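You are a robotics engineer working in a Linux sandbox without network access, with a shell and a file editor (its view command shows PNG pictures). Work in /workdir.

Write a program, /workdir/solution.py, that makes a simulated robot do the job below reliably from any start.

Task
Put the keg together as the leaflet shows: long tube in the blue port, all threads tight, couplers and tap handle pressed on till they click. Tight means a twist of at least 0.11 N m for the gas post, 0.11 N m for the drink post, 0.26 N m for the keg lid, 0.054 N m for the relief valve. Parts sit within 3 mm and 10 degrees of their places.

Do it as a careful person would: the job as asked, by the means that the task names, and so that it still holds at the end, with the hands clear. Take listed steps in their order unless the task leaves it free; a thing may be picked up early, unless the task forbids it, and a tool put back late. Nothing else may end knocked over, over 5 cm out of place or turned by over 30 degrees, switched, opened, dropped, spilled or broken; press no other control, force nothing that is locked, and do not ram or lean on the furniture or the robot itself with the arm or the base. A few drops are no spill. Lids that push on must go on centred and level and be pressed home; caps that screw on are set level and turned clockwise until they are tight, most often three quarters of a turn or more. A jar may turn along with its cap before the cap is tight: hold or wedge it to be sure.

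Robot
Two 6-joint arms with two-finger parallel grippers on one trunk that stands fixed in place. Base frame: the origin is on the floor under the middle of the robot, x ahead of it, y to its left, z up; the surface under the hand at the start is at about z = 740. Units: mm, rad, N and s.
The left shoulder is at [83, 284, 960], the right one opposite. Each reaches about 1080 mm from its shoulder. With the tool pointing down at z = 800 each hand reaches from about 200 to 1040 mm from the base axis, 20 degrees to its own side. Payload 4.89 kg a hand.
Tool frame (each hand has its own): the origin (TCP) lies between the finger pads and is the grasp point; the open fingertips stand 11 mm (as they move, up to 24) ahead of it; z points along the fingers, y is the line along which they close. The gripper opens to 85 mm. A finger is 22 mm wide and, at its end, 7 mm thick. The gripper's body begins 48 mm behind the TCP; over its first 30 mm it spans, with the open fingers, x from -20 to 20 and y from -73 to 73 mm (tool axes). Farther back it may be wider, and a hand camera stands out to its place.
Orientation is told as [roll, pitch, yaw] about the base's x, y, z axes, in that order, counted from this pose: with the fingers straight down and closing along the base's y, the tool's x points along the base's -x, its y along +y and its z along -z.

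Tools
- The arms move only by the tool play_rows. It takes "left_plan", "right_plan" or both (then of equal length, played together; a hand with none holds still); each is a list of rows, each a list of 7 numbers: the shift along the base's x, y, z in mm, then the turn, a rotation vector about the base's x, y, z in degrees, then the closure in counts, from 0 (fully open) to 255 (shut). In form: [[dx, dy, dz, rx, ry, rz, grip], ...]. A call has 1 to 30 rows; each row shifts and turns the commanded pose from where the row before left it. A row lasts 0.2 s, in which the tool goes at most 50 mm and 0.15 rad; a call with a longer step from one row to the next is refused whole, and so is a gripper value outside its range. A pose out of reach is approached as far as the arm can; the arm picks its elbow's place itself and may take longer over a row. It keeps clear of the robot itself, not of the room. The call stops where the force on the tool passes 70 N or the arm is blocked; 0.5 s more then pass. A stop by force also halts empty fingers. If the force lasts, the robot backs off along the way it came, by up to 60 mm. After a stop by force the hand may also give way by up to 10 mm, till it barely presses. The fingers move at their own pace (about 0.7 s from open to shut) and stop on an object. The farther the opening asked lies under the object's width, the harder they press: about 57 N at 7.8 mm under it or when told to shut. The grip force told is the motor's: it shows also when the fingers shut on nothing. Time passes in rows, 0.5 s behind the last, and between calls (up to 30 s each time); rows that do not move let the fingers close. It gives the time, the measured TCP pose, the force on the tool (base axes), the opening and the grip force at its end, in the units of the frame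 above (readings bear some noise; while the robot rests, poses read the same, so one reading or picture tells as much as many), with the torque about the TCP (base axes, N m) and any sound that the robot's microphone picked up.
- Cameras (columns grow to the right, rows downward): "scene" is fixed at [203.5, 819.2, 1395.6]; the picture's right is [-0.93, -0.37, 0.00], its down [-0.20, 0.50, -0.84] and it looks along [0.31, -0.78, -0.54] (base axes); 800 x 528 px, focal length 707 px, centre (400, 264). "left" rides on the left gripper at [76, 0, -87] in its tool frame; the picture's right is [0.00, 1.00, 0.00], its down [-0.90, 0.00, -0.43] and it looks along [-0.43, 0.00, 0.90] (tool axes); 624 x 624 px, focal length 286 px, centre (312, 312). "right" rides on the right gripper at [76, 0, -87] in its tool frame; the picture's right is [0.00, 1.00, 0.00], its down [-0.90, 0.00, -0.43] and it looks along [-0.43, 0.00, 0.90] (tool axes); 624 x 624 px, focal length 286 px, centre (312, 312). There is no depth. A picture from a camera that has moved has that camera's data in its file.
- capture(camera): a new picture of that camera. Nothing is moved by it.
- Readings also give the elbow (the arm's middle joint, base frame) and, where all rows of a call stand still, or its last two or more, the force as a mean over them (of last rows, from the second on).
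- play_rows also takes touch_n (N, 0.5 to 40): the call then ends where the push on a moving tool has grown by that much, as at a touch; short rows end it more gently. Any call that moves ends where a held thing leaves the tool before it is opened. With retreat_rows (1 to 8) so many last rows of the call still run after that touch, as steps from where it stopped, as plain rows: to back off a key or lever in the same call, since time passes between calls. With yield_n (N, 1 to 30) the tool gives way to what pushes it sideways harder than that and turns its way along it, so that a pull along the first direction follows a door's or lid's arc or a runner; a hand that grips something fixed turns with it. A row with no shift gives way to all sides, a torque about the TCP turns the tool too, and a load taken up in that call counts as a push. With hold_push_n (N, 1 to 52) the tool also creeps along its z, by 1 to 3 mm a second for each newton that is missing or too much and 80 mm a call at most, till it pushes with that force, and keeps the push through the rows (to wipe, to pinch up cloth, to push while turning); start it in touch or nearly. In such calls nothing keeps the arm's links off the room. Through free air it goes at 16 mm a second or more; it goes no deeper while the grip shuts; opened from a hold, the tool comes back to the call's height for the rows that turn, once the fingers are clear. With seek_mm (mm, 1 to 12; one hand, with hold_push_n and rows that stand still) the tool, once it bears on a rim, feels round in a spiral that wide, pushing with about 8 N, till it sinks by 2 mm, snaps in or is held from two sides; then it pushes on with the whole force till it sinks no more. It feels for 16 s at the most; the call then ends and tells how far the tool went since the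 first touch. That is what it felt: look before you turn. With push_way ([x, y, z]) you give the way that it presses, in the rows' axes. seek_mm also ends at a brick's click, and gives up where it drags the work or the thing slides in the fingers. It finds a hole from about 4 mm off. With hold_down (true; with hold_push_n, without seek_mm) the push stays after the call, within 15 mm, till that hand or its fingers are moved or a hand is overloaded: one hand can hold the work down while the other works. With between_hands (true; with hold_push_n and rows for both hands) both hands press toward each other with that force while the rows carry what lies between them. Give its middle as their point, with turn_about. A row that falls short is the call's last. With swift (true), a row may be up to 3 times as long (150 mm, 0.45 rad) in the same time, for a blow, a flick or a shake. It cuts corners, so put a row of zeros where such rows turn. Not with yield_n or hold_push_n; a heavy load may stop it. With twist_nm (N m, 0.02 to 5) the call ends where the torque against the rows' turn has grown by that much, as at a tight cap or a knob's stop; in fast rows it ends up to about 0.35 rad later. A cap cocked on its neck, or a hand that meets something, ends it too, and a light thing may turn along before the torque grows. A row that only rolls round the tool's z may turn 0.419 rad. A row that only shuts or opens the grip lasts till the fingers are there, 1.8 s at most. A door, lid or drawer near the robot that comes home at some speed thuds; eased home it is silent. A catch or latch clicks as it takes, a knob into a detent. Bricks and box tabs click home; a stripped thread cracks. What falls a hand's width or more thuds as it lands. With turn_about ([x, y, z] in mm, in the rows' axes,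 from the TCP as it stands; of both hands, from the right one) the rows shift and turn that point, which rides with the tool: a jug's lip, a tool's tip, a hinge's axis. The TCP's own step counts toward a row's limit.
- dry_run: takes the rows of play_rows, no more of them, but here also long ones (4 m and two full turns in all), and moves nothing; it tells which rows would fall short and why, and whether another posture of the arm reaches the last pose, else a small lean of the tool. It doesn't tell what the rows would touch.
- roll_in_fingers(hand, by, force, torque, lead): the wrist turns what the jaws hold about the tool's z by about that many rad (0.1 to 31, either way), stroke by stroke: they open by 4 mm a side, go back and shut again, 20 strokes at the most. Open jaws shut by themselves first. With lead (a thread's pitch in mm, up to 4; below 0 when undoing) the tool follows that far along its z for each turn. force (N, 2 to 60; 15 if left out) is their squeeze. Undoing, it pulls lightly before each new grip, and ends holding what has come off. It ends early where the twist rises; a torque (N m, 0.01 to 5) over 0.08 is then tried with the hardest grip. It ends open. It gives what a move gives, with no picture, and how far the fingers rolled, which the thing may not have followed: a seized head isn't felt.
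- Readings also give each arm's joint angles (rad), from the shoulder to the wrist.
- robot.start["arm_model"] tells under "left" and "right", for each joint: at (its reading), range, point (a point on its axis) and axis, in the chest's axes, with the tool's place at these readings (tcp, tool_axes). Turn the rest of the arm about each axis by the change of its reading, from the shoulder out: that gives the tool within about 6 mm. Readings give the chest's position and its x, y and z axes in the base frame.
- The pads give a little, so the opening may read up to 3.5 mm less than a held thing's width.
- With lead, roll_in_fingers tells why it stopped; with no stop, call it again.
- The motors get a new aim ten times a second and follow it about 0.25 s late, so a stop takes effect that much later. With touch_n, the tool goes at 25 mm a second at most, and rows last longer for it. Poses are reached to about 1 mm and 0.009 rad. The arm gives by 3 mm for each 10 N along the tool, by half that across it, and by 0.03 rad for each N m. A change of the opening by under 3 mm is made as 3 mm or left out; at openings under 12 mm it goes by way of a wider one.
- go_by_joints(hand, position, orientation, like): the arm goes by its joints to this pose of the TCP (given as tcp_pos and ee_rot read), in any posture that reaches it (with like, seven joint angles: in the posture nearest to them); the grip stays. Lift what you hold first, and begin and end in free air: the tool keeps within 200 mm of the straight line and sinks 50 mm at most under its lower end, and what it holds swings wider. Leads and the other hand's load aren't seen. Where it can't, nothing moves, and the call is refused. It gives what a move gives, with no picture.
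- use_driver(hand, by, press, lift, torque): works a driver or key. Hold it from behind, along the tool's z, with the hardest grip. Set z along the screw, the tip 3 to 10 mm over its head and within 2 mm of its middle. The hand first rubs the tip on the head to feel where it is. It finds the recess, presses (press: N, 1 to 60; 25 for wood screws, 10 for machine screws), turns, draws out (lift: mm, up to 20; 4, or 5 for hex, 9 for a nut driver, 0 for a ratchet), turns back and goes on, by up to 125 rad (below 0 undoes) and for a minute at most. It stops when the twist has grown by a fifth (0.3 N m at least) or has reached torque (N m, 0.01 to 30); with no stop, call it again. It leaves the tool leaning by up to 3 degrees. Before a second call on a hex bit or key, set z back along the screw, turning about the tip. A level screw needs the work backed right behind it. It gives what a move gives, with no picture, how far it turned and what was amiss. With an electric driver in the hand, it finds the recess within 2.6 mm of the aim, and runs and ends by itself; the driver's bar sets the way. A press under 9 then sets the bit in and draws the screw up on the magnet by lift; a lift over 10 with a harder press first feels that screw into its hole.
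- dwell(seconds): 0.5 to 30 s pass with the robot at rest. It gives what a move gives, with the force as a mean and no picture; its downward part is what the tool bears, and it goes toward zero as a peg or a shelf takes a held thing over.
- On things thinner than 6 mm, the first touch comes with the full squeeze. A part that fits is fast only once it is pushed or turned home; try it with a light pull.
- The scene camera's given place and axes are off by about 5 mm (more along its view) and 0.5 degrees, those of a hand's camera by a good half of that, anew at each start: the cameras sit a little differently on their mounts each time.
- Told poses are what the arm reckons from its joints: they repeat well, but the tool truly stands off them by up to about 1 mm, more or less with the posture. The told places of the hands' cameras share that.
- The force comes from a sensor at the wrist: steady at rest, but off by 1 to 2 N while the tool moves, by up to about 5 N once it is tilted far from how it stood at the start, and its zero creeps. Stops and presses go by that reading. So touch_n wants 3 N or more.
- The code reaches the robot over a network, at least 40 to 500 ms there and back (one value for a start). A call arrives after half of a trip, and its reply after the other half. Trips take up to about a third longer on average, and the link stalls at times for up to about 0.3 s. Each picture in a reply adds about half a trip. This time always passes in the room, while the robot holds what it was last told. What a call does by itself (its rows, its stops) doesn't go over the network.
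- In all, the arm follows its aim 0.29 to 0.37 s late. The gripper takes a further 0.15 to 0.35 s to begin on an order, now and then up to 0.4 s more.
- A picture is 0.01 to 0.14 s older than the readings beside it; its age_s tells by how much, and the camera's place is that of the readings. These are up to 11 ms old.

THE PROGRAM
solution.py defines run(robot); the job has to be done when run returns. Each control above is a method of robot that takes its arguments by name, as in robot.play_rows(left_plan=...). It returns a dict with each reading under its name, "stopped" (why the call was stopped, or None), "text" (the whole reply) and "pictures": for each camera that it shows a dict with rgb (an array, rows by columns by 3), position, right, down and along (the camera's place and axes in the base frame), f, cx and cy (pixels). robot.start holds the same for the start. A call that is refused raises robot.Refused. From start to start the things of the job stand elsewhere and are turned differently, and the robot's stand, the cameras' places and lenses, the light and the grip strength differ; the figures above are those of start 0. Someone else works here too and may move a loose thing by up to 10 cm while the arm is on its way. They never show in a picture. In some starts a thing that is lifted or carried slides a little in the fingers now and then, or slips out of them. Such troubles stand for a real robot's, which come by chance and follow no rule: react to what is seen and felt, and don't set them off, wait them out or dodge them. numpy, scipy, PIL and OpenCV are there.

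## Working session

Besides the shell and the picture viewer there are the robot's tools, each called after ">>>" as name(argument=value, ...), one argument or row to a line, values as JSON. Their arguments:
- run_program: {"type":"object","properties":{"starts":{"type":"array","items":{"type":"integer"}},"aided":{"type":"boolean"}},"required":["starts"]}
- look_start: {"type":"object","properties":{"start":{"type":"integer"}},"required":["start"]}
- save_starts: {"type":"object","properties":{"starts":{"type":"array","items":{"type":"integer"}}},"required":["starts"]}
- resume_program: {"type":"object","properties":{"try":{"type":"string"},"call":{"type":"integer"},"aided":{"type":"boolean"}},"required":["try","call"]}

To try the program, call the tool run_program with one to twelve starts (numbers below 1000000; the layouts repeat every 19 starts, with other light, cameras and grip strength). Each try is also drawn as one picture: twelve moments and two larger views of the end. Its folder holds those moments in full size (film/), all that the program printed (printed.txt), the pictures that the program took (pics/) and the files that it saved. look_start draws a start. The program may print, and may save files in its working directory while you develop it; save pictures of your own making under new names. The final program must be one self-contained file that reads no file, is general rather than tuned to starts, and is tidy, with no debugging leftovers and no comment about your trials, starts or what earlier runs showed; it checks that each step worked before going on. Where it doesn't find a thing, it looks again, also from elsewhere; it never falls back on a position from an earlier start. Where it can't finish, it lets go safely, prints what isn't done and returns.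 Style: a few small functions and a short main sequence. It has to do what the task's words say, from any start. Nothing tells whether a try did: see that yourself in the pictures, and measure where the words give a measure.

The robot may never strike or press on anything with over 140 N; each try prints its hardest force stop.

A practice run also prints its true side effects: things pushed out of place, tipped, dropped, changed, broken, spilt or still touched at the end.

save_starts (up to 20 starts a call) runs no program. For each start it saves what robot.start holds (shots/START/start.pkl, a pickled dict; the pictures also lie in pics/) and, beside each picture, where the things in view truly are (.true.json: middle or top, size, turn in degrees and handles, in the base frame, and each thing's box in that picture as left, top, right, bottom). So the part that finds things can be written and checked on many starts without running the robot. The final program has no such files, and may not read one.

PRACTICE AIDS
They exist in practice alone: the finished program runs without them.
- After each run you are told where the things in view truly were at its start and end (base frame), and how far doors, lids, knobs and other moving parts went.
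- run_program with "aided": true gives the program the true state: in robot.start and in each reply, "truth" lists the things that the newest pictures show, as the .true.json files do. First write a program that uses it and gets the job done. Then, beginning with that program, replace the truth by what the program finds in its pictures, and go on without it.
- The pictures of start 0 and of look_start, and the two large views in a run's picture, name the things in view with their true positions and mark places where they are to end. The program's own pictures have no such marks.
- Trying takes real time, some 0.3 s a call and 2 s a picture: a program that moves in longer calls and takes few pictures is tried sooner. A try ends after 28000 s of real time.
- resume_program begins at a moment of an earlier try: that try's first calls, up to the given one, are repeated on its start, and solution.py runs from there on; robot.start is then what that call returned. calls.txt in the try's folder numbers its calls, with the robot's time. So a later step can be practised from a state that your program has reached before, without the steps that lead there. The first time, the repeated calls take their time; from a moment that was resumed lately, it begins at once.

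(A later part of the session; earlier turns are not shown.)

```bash
cd /workdir; cat src/a_geom.py src/b_fit.py src/c_parts.py
```

```text
"""Assemble the tapped keg with two arms.  Lengths are in mm, forces in N, poses are 4 x 4 matrices."""
import copy
import functools
import itertools

import cv2
import numpy as np
from scipy import ndimage
from scipy.spatial.transform import Rotation

TABLE = 740.0
X, Y, Z = np.eye(3)
inv = np.linalg.inv
norm = np.linalg.norm


# ---------------------------------------------------------------- poses

def shift(x=0.0, y=0.0, z=0.0):
    pose = np.eye(4)
    pose[:3, 3] = x, y, z
    return pose


def twist(move):
    """The pose that a shift and a rotation vector (six numbers) lead to."""
    pose = shift(*move[:3])
    pose[:3, :3] = cv2.Rodrigues(np.array(move[3:], float))[0]
    return pose


def turn(axis, degrees):
    return twist([0, 0, 0, *(np.radians(degrees) * axis)])


def rotvec(pose):
    return Rotation.from_matrix(pose[:3, :3]).as_rotvec()


def step_between(start, end):
    """The shift and the rotation vector, in the base's axes, that lead from one pose to another."""
    return np.r_[end[:3, 3] - start[:3, 3], rotvec(end @ inv(start))]


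def stepped(pose, step):
    moved = twist([0, 0, 0, *step[3:]]) @ pose
    moved[:3, 3] = pose[:3, 3] + step[:3]
    return moved


def apply(pose, points):
    return np.asarray(points) @ pose[:3, :3].T + pose[:3, 3]


def about(point, rotation):
    return shift(*point) @ rotation @ shift(*-np.asarray(point))


def raised(pose, height):
    return shift(z=height) @ pose


def heading(vector):
    return np.degrees(np.arctan2(vector[1], vector[0]))


def stands(pose):
    return pose[2, 2] > 0.9


def grid(*axes):
    return np.stack(np.meshgrid(*axes, indexing="ij"), -1).reshape(-1, len(axes)).astype(float)


def tool_down(place, yaw=0.0):
    return shift(*place) @ turn(Z, yaw) @ turn(Y, 180)


# ---------------------------------------------------------------- shapes and how they are fitted to pictures

class Lathe:
    """A turned solid, given by its outline as (radius, height) corners, counter-clockwise."""
    CELL = 0.2

    def __init__(self, outline, pose=np.eye(4), lines=()):
        self.outline, self.pose, self.drawn = np.array(outline, float), pose, True
        self.circles = [c for c in [*outline, *lines] if c[0] > 0]
        self.flanks = [(a, b) for a, b in zip(outline, outline[1:]) if b[1] - a[1] >= 2]
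        self.low = self.outline[:, 1].min() - 1
        cells = np.round((self.outline - [0, self.low]) / self.CELL).astype(np.int32)
        solid = cv2.fillPoly(np.zeros(cells.max(0)[::-1] + 3, np.uint8), [cells], 1)
        self.core = cv2.erode(solid, np.ones((3, 3))).astype(bool)

    def contains(self, points):
        p = apply(inv(self.pose), points)
        row = np.clip((p[..., 2] - self.low) / self.CELL + 0.5, 0, self.core.shape[0] - 1)
        column = np.minimum(np.hypot(p[..., 0], p[..., 1]) / self.CELL + 0.5, self.core.shape[1] - 1)
        return self.core[row.astype(int), column.astype(int)]

    def edges(self, eye, gap):
        """Points and tangents of the rims, and of the flanks' outlines as seen from the eye."""
        eye = apply(inv(self.pose), eye)
        points, tangents = [], []
        for r, h in self.circles:
            a = np.linspace(0, 2 * np.pi, int(np.clip(2 * np.pi * r / gap, 12, 90)), endpoint=False)
            points.append(np.c_[r * np.cos(a), r * np.sin(a), h + 0 * a])
            tangents.append(np.c_[-np.sin(a), np.cos(a), 0 * a])
        for (r0, h0), (r1, h1) in self.flanks:
            cosine = (r0 + (r1 - r0) / (h1 - h0) * (eye[2] - h0)) / max(np.hypot(*eye[:2]), 1e-6)
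            count = int(np.clip((h1 - h0) / gap, 2, 40))
            for side in (-1, 1) if abs(cosine) < 1 else ():
                a = np.arctan2(eye[1], eye[0]) + side * np.arccos(cosine)
                foot, head = (np.array([r * np.cos(a), r * np.sin(a), h]) for r, h in ((r0, h0), (r1, h1)))
                points.append(foot + np.outer((np.arange(count) + 0.5) / count, head - foot))
                tangents.append(np.tile((head - foot) / norm(head - foot), (count, 1)))
        return apply(self.pose, np.vstack(points)), np.vstack(tangents) @ self.pose[:3, :3].T


class Nut(Lathe):
    """A six-sided ring with one of its flats towards x."""

    def __init__(self, bore, flat, height):
        super().__init__([(bore, 0), (flat, 0), (flat, height), (bore, height)])
        a = np.radians(np.arange(30, 400, 60))
        low, high = (np.c_[np.cos(a), np.sin(a), 0 * a] * flat / np.cos(a[0]) + [0, 0, z] for z in (0, height))
        self.lines = [*zip(low, low[1:]), *zip(high, high[1:]), *zip(low[1:], high[1:])]
        self.circles, self.flanks = [(bore, 0)], []

    def edges(self, eye, gap):
        points, tangents = ([a] for a in super().edges(eye, gap))
        for start, end in apply(self.pose, self.lines):
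            points.append(np.linspace(start, end, int(norm(end - start) / gap) + 3)[1:-1])
            tangents.append(np.tile((end - start) / norm(end - start), (len(points[-1]), 1)))
        return np.vstack(points), np.vstack(tangents)


def placed(shape, pose, drawn=True):
    """A shape (a list of solids) moved to a pose.  One that is not drawn has no edges and only hides others."""
    solids = [copy.copy(solid) for solid in shape]
    for solid in solids:
        solid.pose, solid.drawn = pose @ solid.pose, drawn
    return solids


def skin(shape, pose):
    """Points all over a shape's outside."""
    eyes = 900 * np.array([X, Y, X + Y, X - Y])
    return apply(pose, np.vstack([solid.edges(eye, 2)[0] for solid in shape for eye in apply(solid.pose, eyes)]))


NARROW, WIDE = (4, 3, 2, 1.5, 1.5), (10, 8, 6, 4, 3, 2, 1.5, 1.5)      # how many pixels far edges are sought, round by round
SIGHT = np.r_[0.6:8:0.8, 9:30:2, 32:110:5]


def visible_edges(shape, eye, gap):
    points, tangents = (np.vstack(a) for a in zip(*(solid.edges(eye, gap) for solid in shape if solid.drawn)))
    rays = (eye - points) / norm(eye - points, axis=1, keepdims=True)
    path = points[:, None] + SIGHT[:, None] * rays[:, None]
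    seen = ~np.any([solid.contains(path).any(1) for solid in shape], 0)
    return points[seen], tangents[seen]


class View:
    """One picture of a hand camera.  `camera` is the pose that the robot tells for it."""

    def __init__(self, picture):
        self.rgb = picture["rgb"]
        self.image = cv2.GaussianBlur(self.rgb.astype(np.float32), (0, 0), 0.7)
        self.focal, self.centre = picture["f"], np.array([picture["cx"], picture["cy"]]) - 0.5
        self.camera = shift(*picture["position"])
        axes = np.array([picture["right"], picture["down"], picture["along"]]).T
        self.camera[:3, :3] = Rotation.from_matrix(axes).as_matrix()
        self.usable = np.pad(np.ones(np.subtract(self.rgb.shape[:2], 6), np.uint8), 3)

    def pixels(self, points):
        """Where points given in the camera's frame fall in the picture."""
        return self.centre + self.focal * points[..., :2] / np.maximum(points[..., 2:], 1.0)

    def ignore(self, points):
        """Leave out the pixels that a body with these corners (in the base frame) covers."""
        outline = cv2.convexHull(np.int32(np.round(self.pixels(apply(inv(self.camera), points)))))
        cv2.fillConvexPoly(self.usable, outline, 0)


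def sample(image, pixels):
    flat = pixels.reshape(-1, pixels.shape[-2], 2).astype(np.float32)
    values = cv2.remap(image, flat, None, cv2.INTER_LINEAR)
    return values.reshape(pixels.shape[:-1] + image.shape[2:])


def match_edges(view, shape, pose, span):
    """Pair the edges of a shape (posed in the camera's frame) with the picture's edges within `span` pixels."""
    points, tangents = visible_edges(shape, inv(pose)[:3, 3], 2.5 * norm(pose[:3, 3]) / view.focal)
    at = view.pixels(apply(pose, points))
    along = view.pixels(apply(pose, points + 0.1 * tangents)) - at
    along /= norm(along, axis=1, keepdims=True) + 1e-9
    across = along[:, ::-1] * [1, -1]
    steps = np.arange(-span - 1, span + 1.01, 0.5)
    comb = at[:, None, None] + steps[:, None, None] * across[:, None, None] + [[-1], [0], [1]] * along[:, None, None]
    colours = sample(view.image, comb.reshape(len(at), -1, 2)).reshape(len(at), -1, 3, 3).mean(2)
    slope = norm(colours[:, 2:] - colours[:, :-2], axis=2)
    level = colours[:, 2:-2].mean(2) + 25
    before, here, after = slope[:, :-2], slope[:, 1:-1], slope[:, 2:]
    strength = np.where((here >= before) & (here > after), here / (here + 0.12 * level), 0)
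    offsets = steps[2:-2] + 0.25 * (before - after) / np.minimum(before - 2 * here + after, -1e-6)
    merit = strength * np.exp(-(steps[2:-2] / span) ** 2)
    best = np.arange(len(at)), merit.argmax(1)
    offset = np.clip(offsets[best], -span, span)
    keep = sample(view.usable, at[None])[0] > 0
    return points[keep], across[keep], (at + offset[:, None] * across)[keep], strength[best][keep], offset[keep]


def fit(shape, views, place, spread, spans=NARROW, start=None):
    """Find the numbers x for which place(x, view), the shape's pose in each camera's frame, suits the pictures.

    `spread` tells how far each number is expected to lie from zero.  Gives x and the share of edges that agree.
    """
    spread = np.array(spread, float)
    x = np.zeros(len(spread)) if start is None else np.array(start, float)
    for span in spans:
        matches = [match_edges(view, shape, place(x, view), span) for view in views]
        strength = np.concatenate([m[3] for m in matches])

        def misses(x):
            return np.concatenate([((view.pixels(apply(place(x, view), m[0])) - m[2]) * m[1]).sum(1)
                                   for view, m in zip(views, matches)])

        miss = misses(x)
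        slopes = np.array([(misses(x + step) - miss) / 1e-3 for step in np.diag(spread * 1e-3)]).T
        step = np.zeros(len(x))
        for _ in range(4):
            weight = strength ** 2 / (1 + ((miss + slopes @ step) / (0.3 * span)) ** 2)
            step = -np.linalg.solve(slopes.T * weight @ slopes + np.eye(len(x)), slopes.T @ (weight * miss) + x / spread)
        x = x + step * spread
    agree = strength * np.exp(-0.5 * ((miss + slopes @ step) / 0.7) ** 2)
    return x, agree.sum() / (len(agree) + 5)


def search(shape, views, place, spread, strides, spans=NARROW, start=None):
    """Like `fit`, but a fit that begins a stride away in one of the first numbers takes over if it is clearly better."""
    best = fit(shape, views, place, spread, spans, start)
    strides = [sign * size * way for size, way in zip(strides, np.eye(len(spread))) if size for sign in (-1, 1)]
    for _ in range(3 if strides else 0):
        rival = max((fit(shape, views, place, spread, start=best[0] + stride) for stride in strides), key=lambda r: r[1])
        if rival[1] < best[1] + 0.025:
            break
        best = rival
    return best

# ---------------------------------------------------------------- the keg and its parts (z runs up each part from its foot)

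def rod(start, end, radius):
    """A round bar between two points of a part's x-z plane."""
    (x0, z0), (x1, z1) = start, end
    length, lean = np.hypot(x1 - x0, z1 - z0), np.degrees(np.arctan2(x1 - x0, z1 - z0))
    return Lathe([(0, 0), (radius, 0), (radius, length), (0, length)], shift(x0, 0, z0) @ turn(Y, lean))


def tube(length):
    head = length - 8.7
    return [Lathe([(0, 0), (4, 0), (4, head), (7, head), (7, length), (5.3, length), (5.3, head + 2), (0, head + 2)])]


KEG_TOP, PORT_TOP, NECK_TOP, KEG_RADIUS = 125.0, 141.5, 147.0, 88.5
BLUE, RED = 62.1, -62.1                      # the ports' places along the keg's x
KEG = [Lathe([(0, 0), (87, 0), (87, 121), (83.5, KEG_TOP), (23.9, KEG_TOP), (23.9, NECK_TOP), (19.9, NECK_TOP - 1),
              (19.9, 0.5), (0, 0.5)])]
KEG += [Lathe([(5.4, 100), (7.9, 100), (7.9, PORT_TOP), (5.4, PORT_TOP)], shift(x), [(18, KEG_TOP)]) for x in (BLUE, RED)]
POPPET = [Lathe([(0, 0), (4.3, 0), (4.3, 23.8), (2.5, 23.8), (2.5, 27.5), (0, 27.5)], lines=[(4.3, 19)])]
POST = [Lathe([(0, 12.3), (11, 12.3), (11, 26.4), (8.4, 26.4), (8.4, 42), (5.2, 42), (5.2, 30), (0, 30)],
              lines=[(8.4, 35.7)]), Nut(8.3, 11.6, 12.3)]
GASKET = [Lathe([(16, 0), (19.6, 0), (19.6, 7.6), (24, 7.6), (24, 9.7), (16, 9.7)])]
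LID = [Lathe([(25, 0), (28.5, 0), (27.7, 21.4), (5, 21.4), (5, 29.5), (0, 29.5), (0, 17), (25, 17)])]
VALVE = [Lathe([(6.4, 0), (9.7, 0), (9.7, 19.3), (2.2, 20), (2.2, 24.8), (0, 24.8), (0, 11), (6.4, 11)])]
VALVE_ENDS = [Lathe([(0, 15), (2.2, 15), (2.2, 24.8), (0, 24.8)], lines=[(5.4, 1)])]
COUPLER = [(0, 18), (8.6, 18), (8.6, 1.6), (15.4, 0), (15.4, 15.7), (13, 15.7), (13, 42), (11, 44)]
GAS_COUPLER = [Lathe(COUPLER + [(0, 44)]), rod((10, 32), (29.6, 32), 4)]
TAP_COUPLER = [Lathe(COUPLER + [(3.5, 44), (3.5, 55), (0, 55)]),
               rod((10, 29.4), (37, 29.4), 4.9), rod((40.5, 27.6), (45.8, 13.1), 4.9)]
HANDLE = [Lathe([(4.6, 0), (8.8, 0), (8.8, 11.8), (8, 19.8), (11, 49.6), (8, 52), (0, 52), (0, 12), (4.6, 12)])]


def lying(height, droop=0, roll=0):
    """The pose of a part on its side; `height` is that of the middle of its foot."""
    return shift(z=height) @ turn(Y, 90 + droop) @ turn(Z, roll)


class Kind:
    """What is known about a part beforehand.

    tint: its redness, blueness and brightness against the mat.  level: the height that shows it best when it stands.
    rests: how it is laid out; falls: how else it may come to rest.  top: how far down the fingertips reach when it is
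    held from above, and its width there.  foot: how far up the fingers reach when it is held from the side, and its
    width there.  wall: for a ring, the radius at which it is pinched.  sway: by how many degrees it may swing sideways
    in the fingers; such a part hangs far out of them.  telltale: the edges that show which way it points.
    """

    def __init__(self, name, shape, tint, level, rests, falls, top, foot=None, wall=0, sway=0, telltale=None):
        self.name, self.shape, self.tint, self.level = name, shape, np.array(tint), level
        self.rests, self.falls, self.top, self.foot, self.wall, self.sway = rests, falls, top, foot, wall, sway
        self.telltale = telltale + placed(shape[:1], np.eye(4), drawn=False) if telltale else shape
        self.length = shape[0].outline[:, 1].max()
        self.round, self.spouted = len(shape) == 1, len(shape) > 1 and not isinstance(shape[1], Nut)

    def mark(self, pose):
        """The point on the part's axis by which it is sought."""
        return apply(pose, [0, 0, self.level if stands(pose) else self.length / 2])


STEEL, UPRIGHT = (0.12, -0.12, 0.1), [np.eye(4)]
LONG_TUBE = Kind("long tube", tube(138.6), STEEL, 138.6, [shift(z=4)], [lying(4, -1.3), lying(36, 12), lying(4, -14)],
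                 (131, 14), (85, 8), sway=0.5)
SHORT_TUBE = Kind("short tube", tube(56.5), STEEL, 56.5, UPRIGHT, [lying(4, -3.6)], (49, 14), (38, 8), sway=0.5)
SPRUNG_POPPET = Kind("poppet", POPPET, (0.16, -0.24, 0.2), 23.8, UPRIGHT, [lying(4.3)], (13, 8.6), (10.5, 8.6))
DRINK_POST = Kind("drink post", POST, (-0.2, 0.22, -0.1), 26.4, [lying(11.5, 3)], UPRIGHT, (15, 22), (12, 27))
GAS_POST = Kind("gas post", POST, (0.76, -0.21, -0.2), 26.4, [lying(11.5, 3)], UPRIGHT, (15, 22), (12, 27))
NECK_GASKET = Kind("gasket", GASKET, (0.52, -0.63, 0.05), 10, UPRIGHT, [], (5.5, 12), wall=17.8)
KEG_LID = Kind("lid", LID, (0.12, -0.11, 0.45), 22, UPRIGHT, [], (10, 57))
RELIEF_VALVE = Kind("relief valve", VALVE, (0.27, -0.87, 0), 19, [lying(10)], UPRIGHT, (10.5, 20), (8, 20),
                    telltale=VALVE_ENDS)
GREY_COUPLER = Kind("gas coupler", GAS_COUPLER, (0.14, -0.14, 0.05), 38,
                    [lying(16.4, 4, -68), lying(16.4, 4, 68)], UPRIGHT, (20, 26), (15, 30), telltale=GAS_COUPLER[1:])
BLACK_COUPLER = Kind("tap coupler", TAP_COUPLER, (0.14, -0.14, -0.6), 36,
                     [lying(16.4, 4, -72), lying(16.4, 4, 72)], UPRIGHT, (20, 26), (15, 30), telltale=TAP_COUPLER[1:])
TAP_HANDLE = Kind("tap handle", HANDLE, (0.37, -0.35, -0.3), 50, [lying(8.6, -3)], UPRIGHT, (30, 22), (16, 17.5), sway=3)


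class Step:
    """A part's place on the keg.  The heights are those of its foot: on meeting the keg, at rest on it, and home."""

    def __init__(self, kind, x, meets, rests, home=None, thread=None, spin=0):
        self.kind, self.x, self.meets, self.rests, self.home = kind, x, meets, rests, home or rests
        self.thread, self.spin = thread, spin                # a thread's pitch, and the twist (N m) that is tight

    def pose(self, height):
        return shift(self.x, 0, height) @ turn(Z, self.spin)


STEPS = [Step(LONG_TUBE, BLUE, 142, 12.8), Step(SHORT_TUBE, RED, 142, 94.8),
         Step(SPRUNG_POPPET, BLUE, 152, 143), Step(SPRUNG_POPPET, RED, 152, 143),
         Step(DRINK_POST, BLUE, 170, 133, 129, thread=(1.5, 0.11)), Step(GAS_POST, RED, 170, 133, 129, thread=(1.5, 0.11)),
         Step(NECK_GASKET, 0, 147, 140), Step(KEG_LID, 0, 150, 143, 134, thread=(3, 0.26)),
         Step(RELIEF_VALVE, 0, 164, 160, 155.5, thread=(1.5, 0.054)),
         Step(GREY_COUPLER, RED, 171, 157.7, 155.7, spin=90), Step(BLACK_COUPLER, BLUE, 171, 157.7, 155.7, spin=-90),
         Step(TAP_HANDLE, BLUE, 211, 201.7, 200)]
```

```bash
cd /workdir; cat src/d_arm.py src/f_bench.py
```

```text
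# ---------------------------------------------------------------- one arm

CRUISE = 1055.0                                              # the fingers cross the table at this height
GAPE, SQUEEZE = 12.0, 5.5                                    # how much wider than a part they open, and narrower they shut
PLAY = np.array([0.5, 0.5, 0.5, 0.0045, 0.0045, 0.0045])     # how closely they follow their aim


class Trouble(Exception):
    """Something did not go as planned."""


def reach_of_tips(opening):
    """How far the fingertips stand ahead of the TCP."""
    return 10.6 + 55 * (np.cos(np.arcsin(opening / 114.3 - 0.091)) - 0.757)


class Arm:
    JOINTS = [0, 1, 3, 4, 5, 6]

    def __init__(self, robot, name):
        self.robot, self.name = robot, name
        self.side = 1 if name == "left" else -1
        model, chest = robot.start["arm_model"][name], robot.start["chest position"]
        self.rest, self.limits, self.pivots, self.axes = (
            np.array(model[key], float)[self.JOINTS] for key in ("at", "range", "point", "axis"))
        self.pivots += chest
        self.axes /= norm(self.axes, axis=1, keepdims=True)
        self.tool = shift(*np.add(model["tcp"], chest))
        self.tool[:3, :3] = Rotation.from_matrix(np.transpose(model["tool_axes"])).as_matrix()
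        self.mount = np.eye(4)           # how the camera sits off its told place
        self.aim, self.counts = None, 0
        self.sounds = []
        self.read(robot.start)

    def read(self, reply):
        """Take in a reply.  The aim is the pose last commanded, which the tool follows only to within a small step."""
        self.reply = reply
        self.pose = shift(*reply[self.name + "_tcp_pos"])
        self.pose[:3, :3] = Rotation.from_euler("xyz", reply[self.name + "_ee_rot"]).as_matrix() * [-1, 1, -1]
        self.force = np.array(reply[self.name + "_wrist_force"], float)
        self.torque = reply[self.name + "_moment"][2]
        self.width, self.squeeze = reply[self.name + "_gripper_width"], reply[self.name + "_grasp_force"]
        self.sounds.append(str(reply.get("heard")))
        self.joints = np.array(reply[self.name + "_joint angles"], float)[self.JOINTS]
        lag = np.zeros(6) if self.aim is None or reply.get("stopped") else step_between(self.pose, self.aim)
        self.aim = stepped(self.pose, np.clip(lag, -PLAY, PLAY))
        return reply

    def forward(self, joints):
        """The tool's pose, and each joint's pivot and axis, at these angles."""
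        pose, pivots, axes = np.eye(4), [], []
        for pivot, axis, angle in zip(self.pivots, self.axes, joints - self.rest):
            pivots.append(apply(pose, pivot))
            axes.append(pose[:3, :3] @ axis)
            pose = pose @ shift(*pivot) @ twist([0, 0, 0, *(angle * axis)]) @ shift(*-pivot)
        return pose @ self.tool, np.array(pivots), np.array(axes)

    def solve(self, target):
        """Joint angles for a pose in the arm's usual posture, or None."""
        joints = self.rest.copy()
        for _ in range(40):
            pose, pivots, axes = self.forward(joints)
            miss = step_between(pose, target) / [300, 300, 300, 1, 1, 1]
            if norm(miss) < 1e-3:
                joints[5] = (joints[5] + np.pi) % (2 * np.pi) - np.pi
                inside = np.all((joints > self.limits[:, 0] + 0.05) & (joints < self.limits[:, 1] - 0.05))
                return joints if inside else None
            slopes = np.c_[np.cross(axes, pose[:3, 3] - pivots) / 300, axes].T
            change = slopes.T @ np.linalg.solve(slopes @ slopes.T + 1e-3 * np.eye(6), miss)
            joints += change * min(1, 0.6 / np.abs(change).max())
        return None

    def rows_to(self, target, pace, count=1):
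        """Rows that take the TCP along a straight line while the wrist turns the way its joints allow."""
        whole = step_between(self.aim, target)
        count = int(np.ceil(max(count, norm(whole[:3]) / pace, norm(whole[3:]) / 0.13)))
        turns = [whole[3:] / count] * count
        if norm(whole[3:]) > 0.3:
            goal = self.solve(target)
            if goal is None:
                raise Trouble(f"the {self.name} arm cannot reach its goal")
            count = max(count, int(np.ceil(np.abs(goal - self.joints)[3:].sum() / 0.13)))
            between = [self.forward(joints)[0] for joints in np.linspace(self.joints, goal, count + 1)[1:-1]]
            turns = [step_between(a, b)[3:] for a, b in zip([self.aim, *between], [*between, target])]
            if max(map(norm, turns)) > 0.145:
                return self.rows_to(target, pace, count + 3)
        return [[*whole[:3] / count, *np.degrees(angles), self.counts] for angles in turns]

    def can_travel(self, target):
        """Whether the way across and down to a pose is in reach and clear of the robot itself."""
        above = raised(target, max(0, CRUISE - target[2, 3]))
        goal = self.solve(above)
        if goal is None:
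            return False
        midway = self.forward((self.joints + goal) / 2)[0]
        midway[:3, 3] = (self.aim + above)[:3, 3] / 2
        steps = [step_between(a, b) for a, b in itertools.pairwise([self.aim, midway, above, target])]
        rows = [[*step[:3].tolist(), *np.degrees(step[3:]).tolist(), self.counts] for step in steps]
        return "fall short" not in self.robot.dry_run(**{self.name + "_plan": rows})["text"]

    def play(self, rows, **options):
        """Play rows; tells why they were stopped, if they were."""
        for first in range(0, len(rows), 30):
            plan = [[float(value) for value in row] for row in rows[first:first + 30]]
            for row in plan:
                self.aim = stepped(self.aim, [*row[:3], *np.radians(row[3:6])])
            if self.read(self.robot.play_rows(**{self.name + "_plan": plan}, **options))["stopped"]:
                return self.reply["stopped"]
        return None

    def move(self, target, pace=40):
        """Go to a pose through free air."""
        for _ in range(3):
            if np.all(np.abs(step_between(self.pose, target)) < 1.2 * PLAY):
                return
            stop = self.play(self.rows_to(target, pace))
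            if stop:
                raise Trouble(f"the {self.name} arm was stopped: {stop}")
        if norm(self.pose[:3, 3] - target[:3, 3]) > 3:
            raise Trouble(f"the {self.name} arm fell short of its goal")

    def feel(self, target, newtons, pace=5):
        """Go towards a pose until something is touched; tells whether it was."""
        return self.play(self.rows_to(target, pace), touch_n=newtons) is not None

    def jaws(self, opening):
        self.counts = int(np.clip(round(255 * (1 - opening / 85)), 0, 255))
        self.play([[0, 0, 0, 0, 0, 0, self.counts]])

    def grips(self):
        return self.squeeze > 2 and self.width > 3

    def look(self):
        view = View(self.robot.capture(camera=self.name)["pictures"][self.name])
        view.camera = view.camera @ self.mount
        for box in gripper_boxes(self.width)[:-2]:
            view.ignore(apply(self.pose, grid(*box)))
        return view

    def lower(self, target, what, pace=5):
        """Go to a pose close to things, touching nothing."""
        if self.feel(target, 6, pace) and norm(self.pose[:3, 3] - target[:3, 3]) > 2.5:
            raise Trouble(f"the fingers met something at the {what}")

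    def travel(self, target, height=CRUISE):
        """Go up to a height, across and down to a pose."""
        height = max(height, target[2, 3], self.pose[2, 3])
        self.move(raised(self.aim, height - self.aim[2, 3]))
        self.move(raised(target, height - target[2, 3]))
        self.move(target)

    def park(self):
        self.travel(tool_down([420, 560 * self.side, CRUISE]))

    def withdraw(self):
        """Loosen the grip, draw the fingers back and park."""
        if self.grips():
            self.jaws(self.width + GAPE)
        if self.pose[2, 2] > -0.85:
            self.move(self.pose @ shift(z=-70))
        self.park()


def gripper_boxes(opening):
    """The gripper and its camera as boxes in the tool's frame: ranges along x, y and z."""
    tip, pad = reach_of_tips(opening), opening / 2
    boxes = []
    for side in (-1, 1):
        boxes += [((-11.5, 11.5), (side * (pad - 0.5), side * (pad + 8)), (tip - 38, tip)),
                  ((-14, 14), (side * pad, side * (pad + 28)), (tip - 58, tip - 36)),
                  ((-20, 20), (side * min(pad, 8), side * (pad / 3 + 59)), (-90, -48)),
                  ((-20, 20), (side * (pad - 2), side * (pad + 14)), (-55, tip - 44))]
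    return boxes + [((-38, 38), (-45, 45), (-150, -76)), ((-45, 45), (-45, 45), (-250, -150)),
                    ((40, 100), (-30, 30), (-130, -78))]

# ---------------------------------------------------------------- the table, and where the hands have room

HOVER = 120.0            # a grasp is approached from this far back
ATTEMPTS = 12


class Loose:
    """A part that is not yet on the keg: where it was seen and, while it is held, by which arm and how."""

    def __init__(self, kind, pose):
        self.kind, self.pose = kind, pose
        self.arm = self.grip = None                      # the grip is the part's pose in the tool's frame

    def resembles(self, kind, pose):
        return kind is self.kind and stands(pose) == stands(self.pose) and norm(kind.mark(pose) - kind.mark(self.pose)) < 10


class Bench:
    """The two arms and what is known about the table."""

    def __init__(self, robot):
        self.arms = [Arm(robot, "left"), Arm(robot, "right")]
        self.built = list(KEG)           # the solids of the keg as far as it is put together
        self.seated = []                 # those of a part that is set on it but not yet known to be home
        self.fast = False                # whether that part has clicked or got tight
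        self.loose, self.duds = [], []   # the parts on the table, and those that could not be picked up
        self.keg = self.mat = self.ground = None

    def other(self, arm):
        return self.arms[arm is self.arms[0]]

    def park(self):
        for arm in self.arms:
            arm.park()

    def survey(self, kinds, attempt):
        """Look the whole table over: the keg, parts of these kinds, and all that is in the way.

        After the first attempt the views are taken from other places, and parts may have fallen.
        """
        views = {arm: sweep(arm, (0, 50, -50)[attempt % 3]) for arm in self.arms}
        self.keg = find_keg(sum(views.values(), []))
        for arm in self.arms:
            self.calibrate(arm, views[arm])
        views = sum(views.values(), [])
        for view in views:
            view.ignore(skin(KEG[:1], self.keg))
        self.mat, self.ground = carve(views, self.keg)
        self.ground[near(self.keg[:3, 3], KEG_RADIUS + 8)] = TABLE
        away = norm(np.indices(SIZE).T + CORNER - self.keg[:2, 3], axis=2).T
        bare = self.ground == TABLE
        odds = cv2.blur(np.float32(bare), (61, 61)) * (self.mat | bare) * (away > KEG_RADIUS) * np.exp(-(away / 440) ** 6)
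        self.loose = []
        for kind in sorted(set(kinds), key=lambda kind: (-kind.top[1], -kind.tint[0], kind.name)):
            found = locate(kind, views, kind.rests + (kind.falls if attempt else []), odds)
            found = sorted(((merit * 0.4 ** sum(dud.resembles(kind, pose) for dud in self.duds), pose)
                            for merit, pose in found if merit > 0.012), key=lambda guess: -guess[0])
            log("found", kind, found)
            for merit, pose in found[:kinds.count(kind)]:
                self.loose.append(Loose(kind, pose))
                odds[near(skin(kind.shape, pose), 4)] = 0
                if not (kind is LONG_TUBE and stands(pose)):
                    self.ground[near(skin(kind.shape, pose), 12)] = TABLE

    def calibrate(self, arm, far_views):
        """Find the keg and the camera's true seat on the gripper together, from views all round the keg."""
        shape, views = self.built + self.seated, []
        top = skin(shape, self.keg)[:, 2].max()
        for yaw, height in ((0, 115), (0, 50), (90, 50), (-90, 50), (-165, 50)):
            arm.travel(tool_down([*self.keg[:2, 3], top + height], arm.side * yaw), 0 if views else CRUISE)
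            views.append(arm.look())
        arm.park()

        def keg(x):
            return self.keg @ twist([x[6], x[7], 0, 0, 0, x[8]])

        def place(x, view):
            return inv(view.camera @ twist(x[:6])) @ keg(x)

        spread = [3, 3, 3, 0.006, 0.006, 0.006, 5, 5, 0.05]
        x, _ = fit(KEG[:1], views, place, spread, (16, 12, *WIDE))
        x, agreement = search(shape, views, place, spread, (3, 3, 4, 0, 0, 0, 3, 3, 0.05), WIDE, x)
        log("cal", agreement, x)
        if agreement < KEG_SEEN:
            raise Trouble("the keg is not where it was seen")
        arm.mount, self.keg = arm.mount @ twist(x[:6]), keg(x)
        for view in far_views:
            view.camera = view.camera @ twist(x[:6])

    def heights(self, but=None):
        """How high things stand on the plan, leaving out one loose part."""
        heights = self.ground.copy()
        heights[near(self.keg[:3, 3], KEG_RADIUS)] = TABLE + KEG_TOP
        things = [(part.kind.shape, part.pose) for part in self.loose if part is not but]
        for shape, pose in things + [(self.built, self.keg)]:
            points = skin(shape, pose)
            np.maximum.at(heights, cells(points), points[:, 2])
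        return heights

    def free_spots(self, outline=np.zeros((1, 3))):
        """Places in reach of both hands, first those at which points set round them have most bare mat about them."""
        bare = (self.heights() < TABLE + 5) & self.mat & ~near(self.keg[:3, 3], KEG_RADIUS + 20)
        spots, room = grid(range(310, 620, 10), range(-220, 230, 10), [TABLE]), ndimage.distance_transform_edt(bare)
        return sorted(spots, key=lambda spot: norm(spot[:2] - [460, 0]) / 10 - room[cells(spot + outline)].min())


def sweep(arm, aside):
    """Views of the arm's side of the table from above; the farthest look back from over the leaflets."""
    views = []
    for y, xs in zip((90, 280) if arm.side > 0 else (-100, -290, -480), itertools.cycle((1, -1))):
        for x in (300, 460, 620, 790)[::xs]:
            arm.travel(tool_down([x, y + aside, CRUISE], -150 * arm.side * (x > 700)))
            views.append(study(arm.look()))
    arm.park()
    return views


def spread_out(heights, margin):
    return cv2.dilate(np.float32(heights), cv2.getStructuringElement(cv2.MORPH_ELLIPSE, (2 * margin + 1,) * 2))


@functools.cache
def gripper_points(opening):
    return np.vstack([grid(*(np.linspace(*ends, int(abs(ends[1] - ends[0]) / 7) + 2) for ends in box))
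                      for box in gripper_boxes(opening)])


def is_clear(points, heights):
    return np.all(points[:, 2] > heights[cells(points)])


def arm_is_clear(arm, pose, heights):
    """Whether the arm reaches a pose with its forearm and wrist clear of all that stands on the table."""
    joints = arm.solve(pose)
    if joints is None:
        return False
    _, (_, _, elbow, forearm, wrist, _), axes = arm.forward(joints)
    ball = grid(*[np.linspace(-1, 1, 15)] * 2, [-0.2])
    ball = ball[norm(ball, axis=1) < 1]
    ball[:, 2] = -np.sqrt(1 - ball[:, 0] ** 2 - ball[:, 1] ** 2)
    links = [(elbow, forearm + 0.1 * (forearm - elbow)), (forearm, wrist + 20 * axes[3] * np.sign(axes[3] @ (wrist - forearm))),
             (wrist, apply(pose, [0, 0, -243]))]
    middles = np.vstack([np.linspace(*link, 12) for link in links])
    return is_clear((middles[:, None] + 52 * ball).reshape(-1, 3), heights)


def from_above(kind, yaw=0, lean=0):
    """The tool's pose, in the part's frame, that holds it by its top."""
    tips, width = kind.top
    return turn(Z, yaw) @ about([0, 0, tips + 3], turn(Y, lean)) @ tool_down([0, kind.wall, tips + reach_of_tips(width)])


def grounded(tool, width):
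    """A tool's pose moved along the fingers till their tips are just above the table."""
    corners = apply(tool, grid((-11.5, 11.5), (-width / 2 - 15, width / 2 + 15), [reach_of_tips(width)]))
    return tool @ shift(z=(TABLE + 1.5 - corners[:, 2].min()) / tool[2, 2])


def tilted(place, yaw, lean, roll):
    return tool_down(place, yaw) @ turn(X, roll) @ turn(Y, lean)


def both_ways(*sizes):
    return [0, *sizes, *(-size for size in sizes)]


def takings(kind, grip, margin=-0.5):
    """The ways, in the part's frame, in which a second hand can take it by its top without touching the first."""
    low, high = np.sort(gripper_boxes(kind.foot[1])).T.swapaxes(1, 2)
    for yaw in (90, -90, 60, -60, 120, -120, 0, 180) if not kind.spouted else (0, 180):
        points = apply(grip @ from_above(kind, yaw), gripper_points(kind.top[1] + GAPE))[:, None]
        if not np.all((points > low - margin) & (points < high + margin), 2).any():
            yield from_above(kind, yaw)


def grasps(kind, pose):
    """The proper ways to take a part, each as cost, tool pose and width.  A lying part is taken by its foot."""
    if stands(pose):
        yaws = heading(pose[:3, 0]) - np.array([0, 180]) if kind.spouted else range(-180, 180, 15)
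        for yaw, lean in itertools.product(yaws, both_ways(8, 16, 24)):
            yield abs(yaw) / 30 + abs(lean), pose @ from_above(kind, yaw - heading(pose[:3, 0]), lean), kind.top[1]
        return
    place, width = apply(pose, [0, 0, kind.foot[0] - 11]), kind.foot[1]
    for yaw, lean, roll in itertools.product((0, 180), both_ways(7, 14, 22), both_ways(5, 10, 15)):
        tool = grounded(tilted(place, heading(pose[:3, 2]) + yaw, lean, roll), width)
        tips = apply(tool, grid([0], (-width / 2, width / 2), [reach_of_tips(width)]))
        if tips[:, 2].max() < place[2] - 2 and any(True for _ in takings(kind, inv(tool) @ pose, 1.5)):
            yield yaw / 60 + abs(lean) + 1.5 * abs(roll), tool, width


def pinches(kind, pose):
    """Makeshift ways to take a part, at any place and slant, that are good enough to move it."""
    points, middle = skin(kind.shape, pose), kind.length / 2
    if points[:, 2].max() > TABLE + 60:
        return
    alongs = [8] if stands(pose) else middle + np.array(both_ways(*range(8, int(middle), 16)))
    yaws = range(0, 360, 30 if kind.length < 60 else 180)
    for along, yaw, lean, roll in itertools.product(alongs, yaws, both_ways(8, 16, 24, 32), both_ways(10, 20)):
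        tool = tilted(apply(pose, [0, 0, along]), heading(pose[:3, 0 if stands(pose) else 2]) + yaw, lean, roll)
        x, y, _ = apply(inv(tool), points).T
        width = np.ptp(y[abs(x) < 14])
        if width < 85 - GAPE:
            tool = grounded(tool @ shift(y=y[abs(x) < 14].min() + width / 2), width)
            x, y, z = apply(inv(tool), points).T
            bite = reach_of_tips(width) - max(z[(abs(x) < 10) & (side * y > width / 2 - 1)].min(initial=99) for side in (-1, 1))
            if bite > 0.5:
                cost = 40 * (yaw % 90 > 0) + 15 * max(0, 3 - bite) + abs(along - middle) / 2 + abs(lean) + 1.5 * abs(roll)
                yield cost, tool, width


def choose(bench, part, ways):
    """Of some ways to take a part, the simplest with room to spare and the part in sight: arm, tool pose and width."""
    heights = bench.heights(but=part)
    rooms, options = {margin: spread_out(heights, margin) for margin in (12, 7, 3)}, []
    for cost, tool, width in ways(part.kind, part.pose):
        hand = apply(tool, np.vstack([gripper_points(round(width + GAPE)) - [0, 0, back] for back in (0, 40, 80, HOVER)]))
        sight = np.linspace(apply(tool, [0, 0, 35]), apply(tool, [76, 0, -87]), 30)
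        if is_clear(hand, rooms[3]) and is_clear(sight[sight[:, 2] > TABLE + 45], rooms[3]):
            cost -= 2 * max(margin for margin in rooms if is_clear(hand, rooms[margin]))
            options += [(cost + max(0, -arm.side * tool[1, 3] / 8), arm, tool, width) for arm in bench.arms]
    for cost, arm, tool, width in sorted(options, key=lambda option: option[0]):
        if arm_is_clear(arm, tool, rooms[3]) and arm.can_travel(tool):
            log("choice", part.kind.name, ways.__name__, arm.name, cost + 24, width, np.degrees(np.arcsin(tool[2, :2])))
            return arm, tool, width
    return None
```

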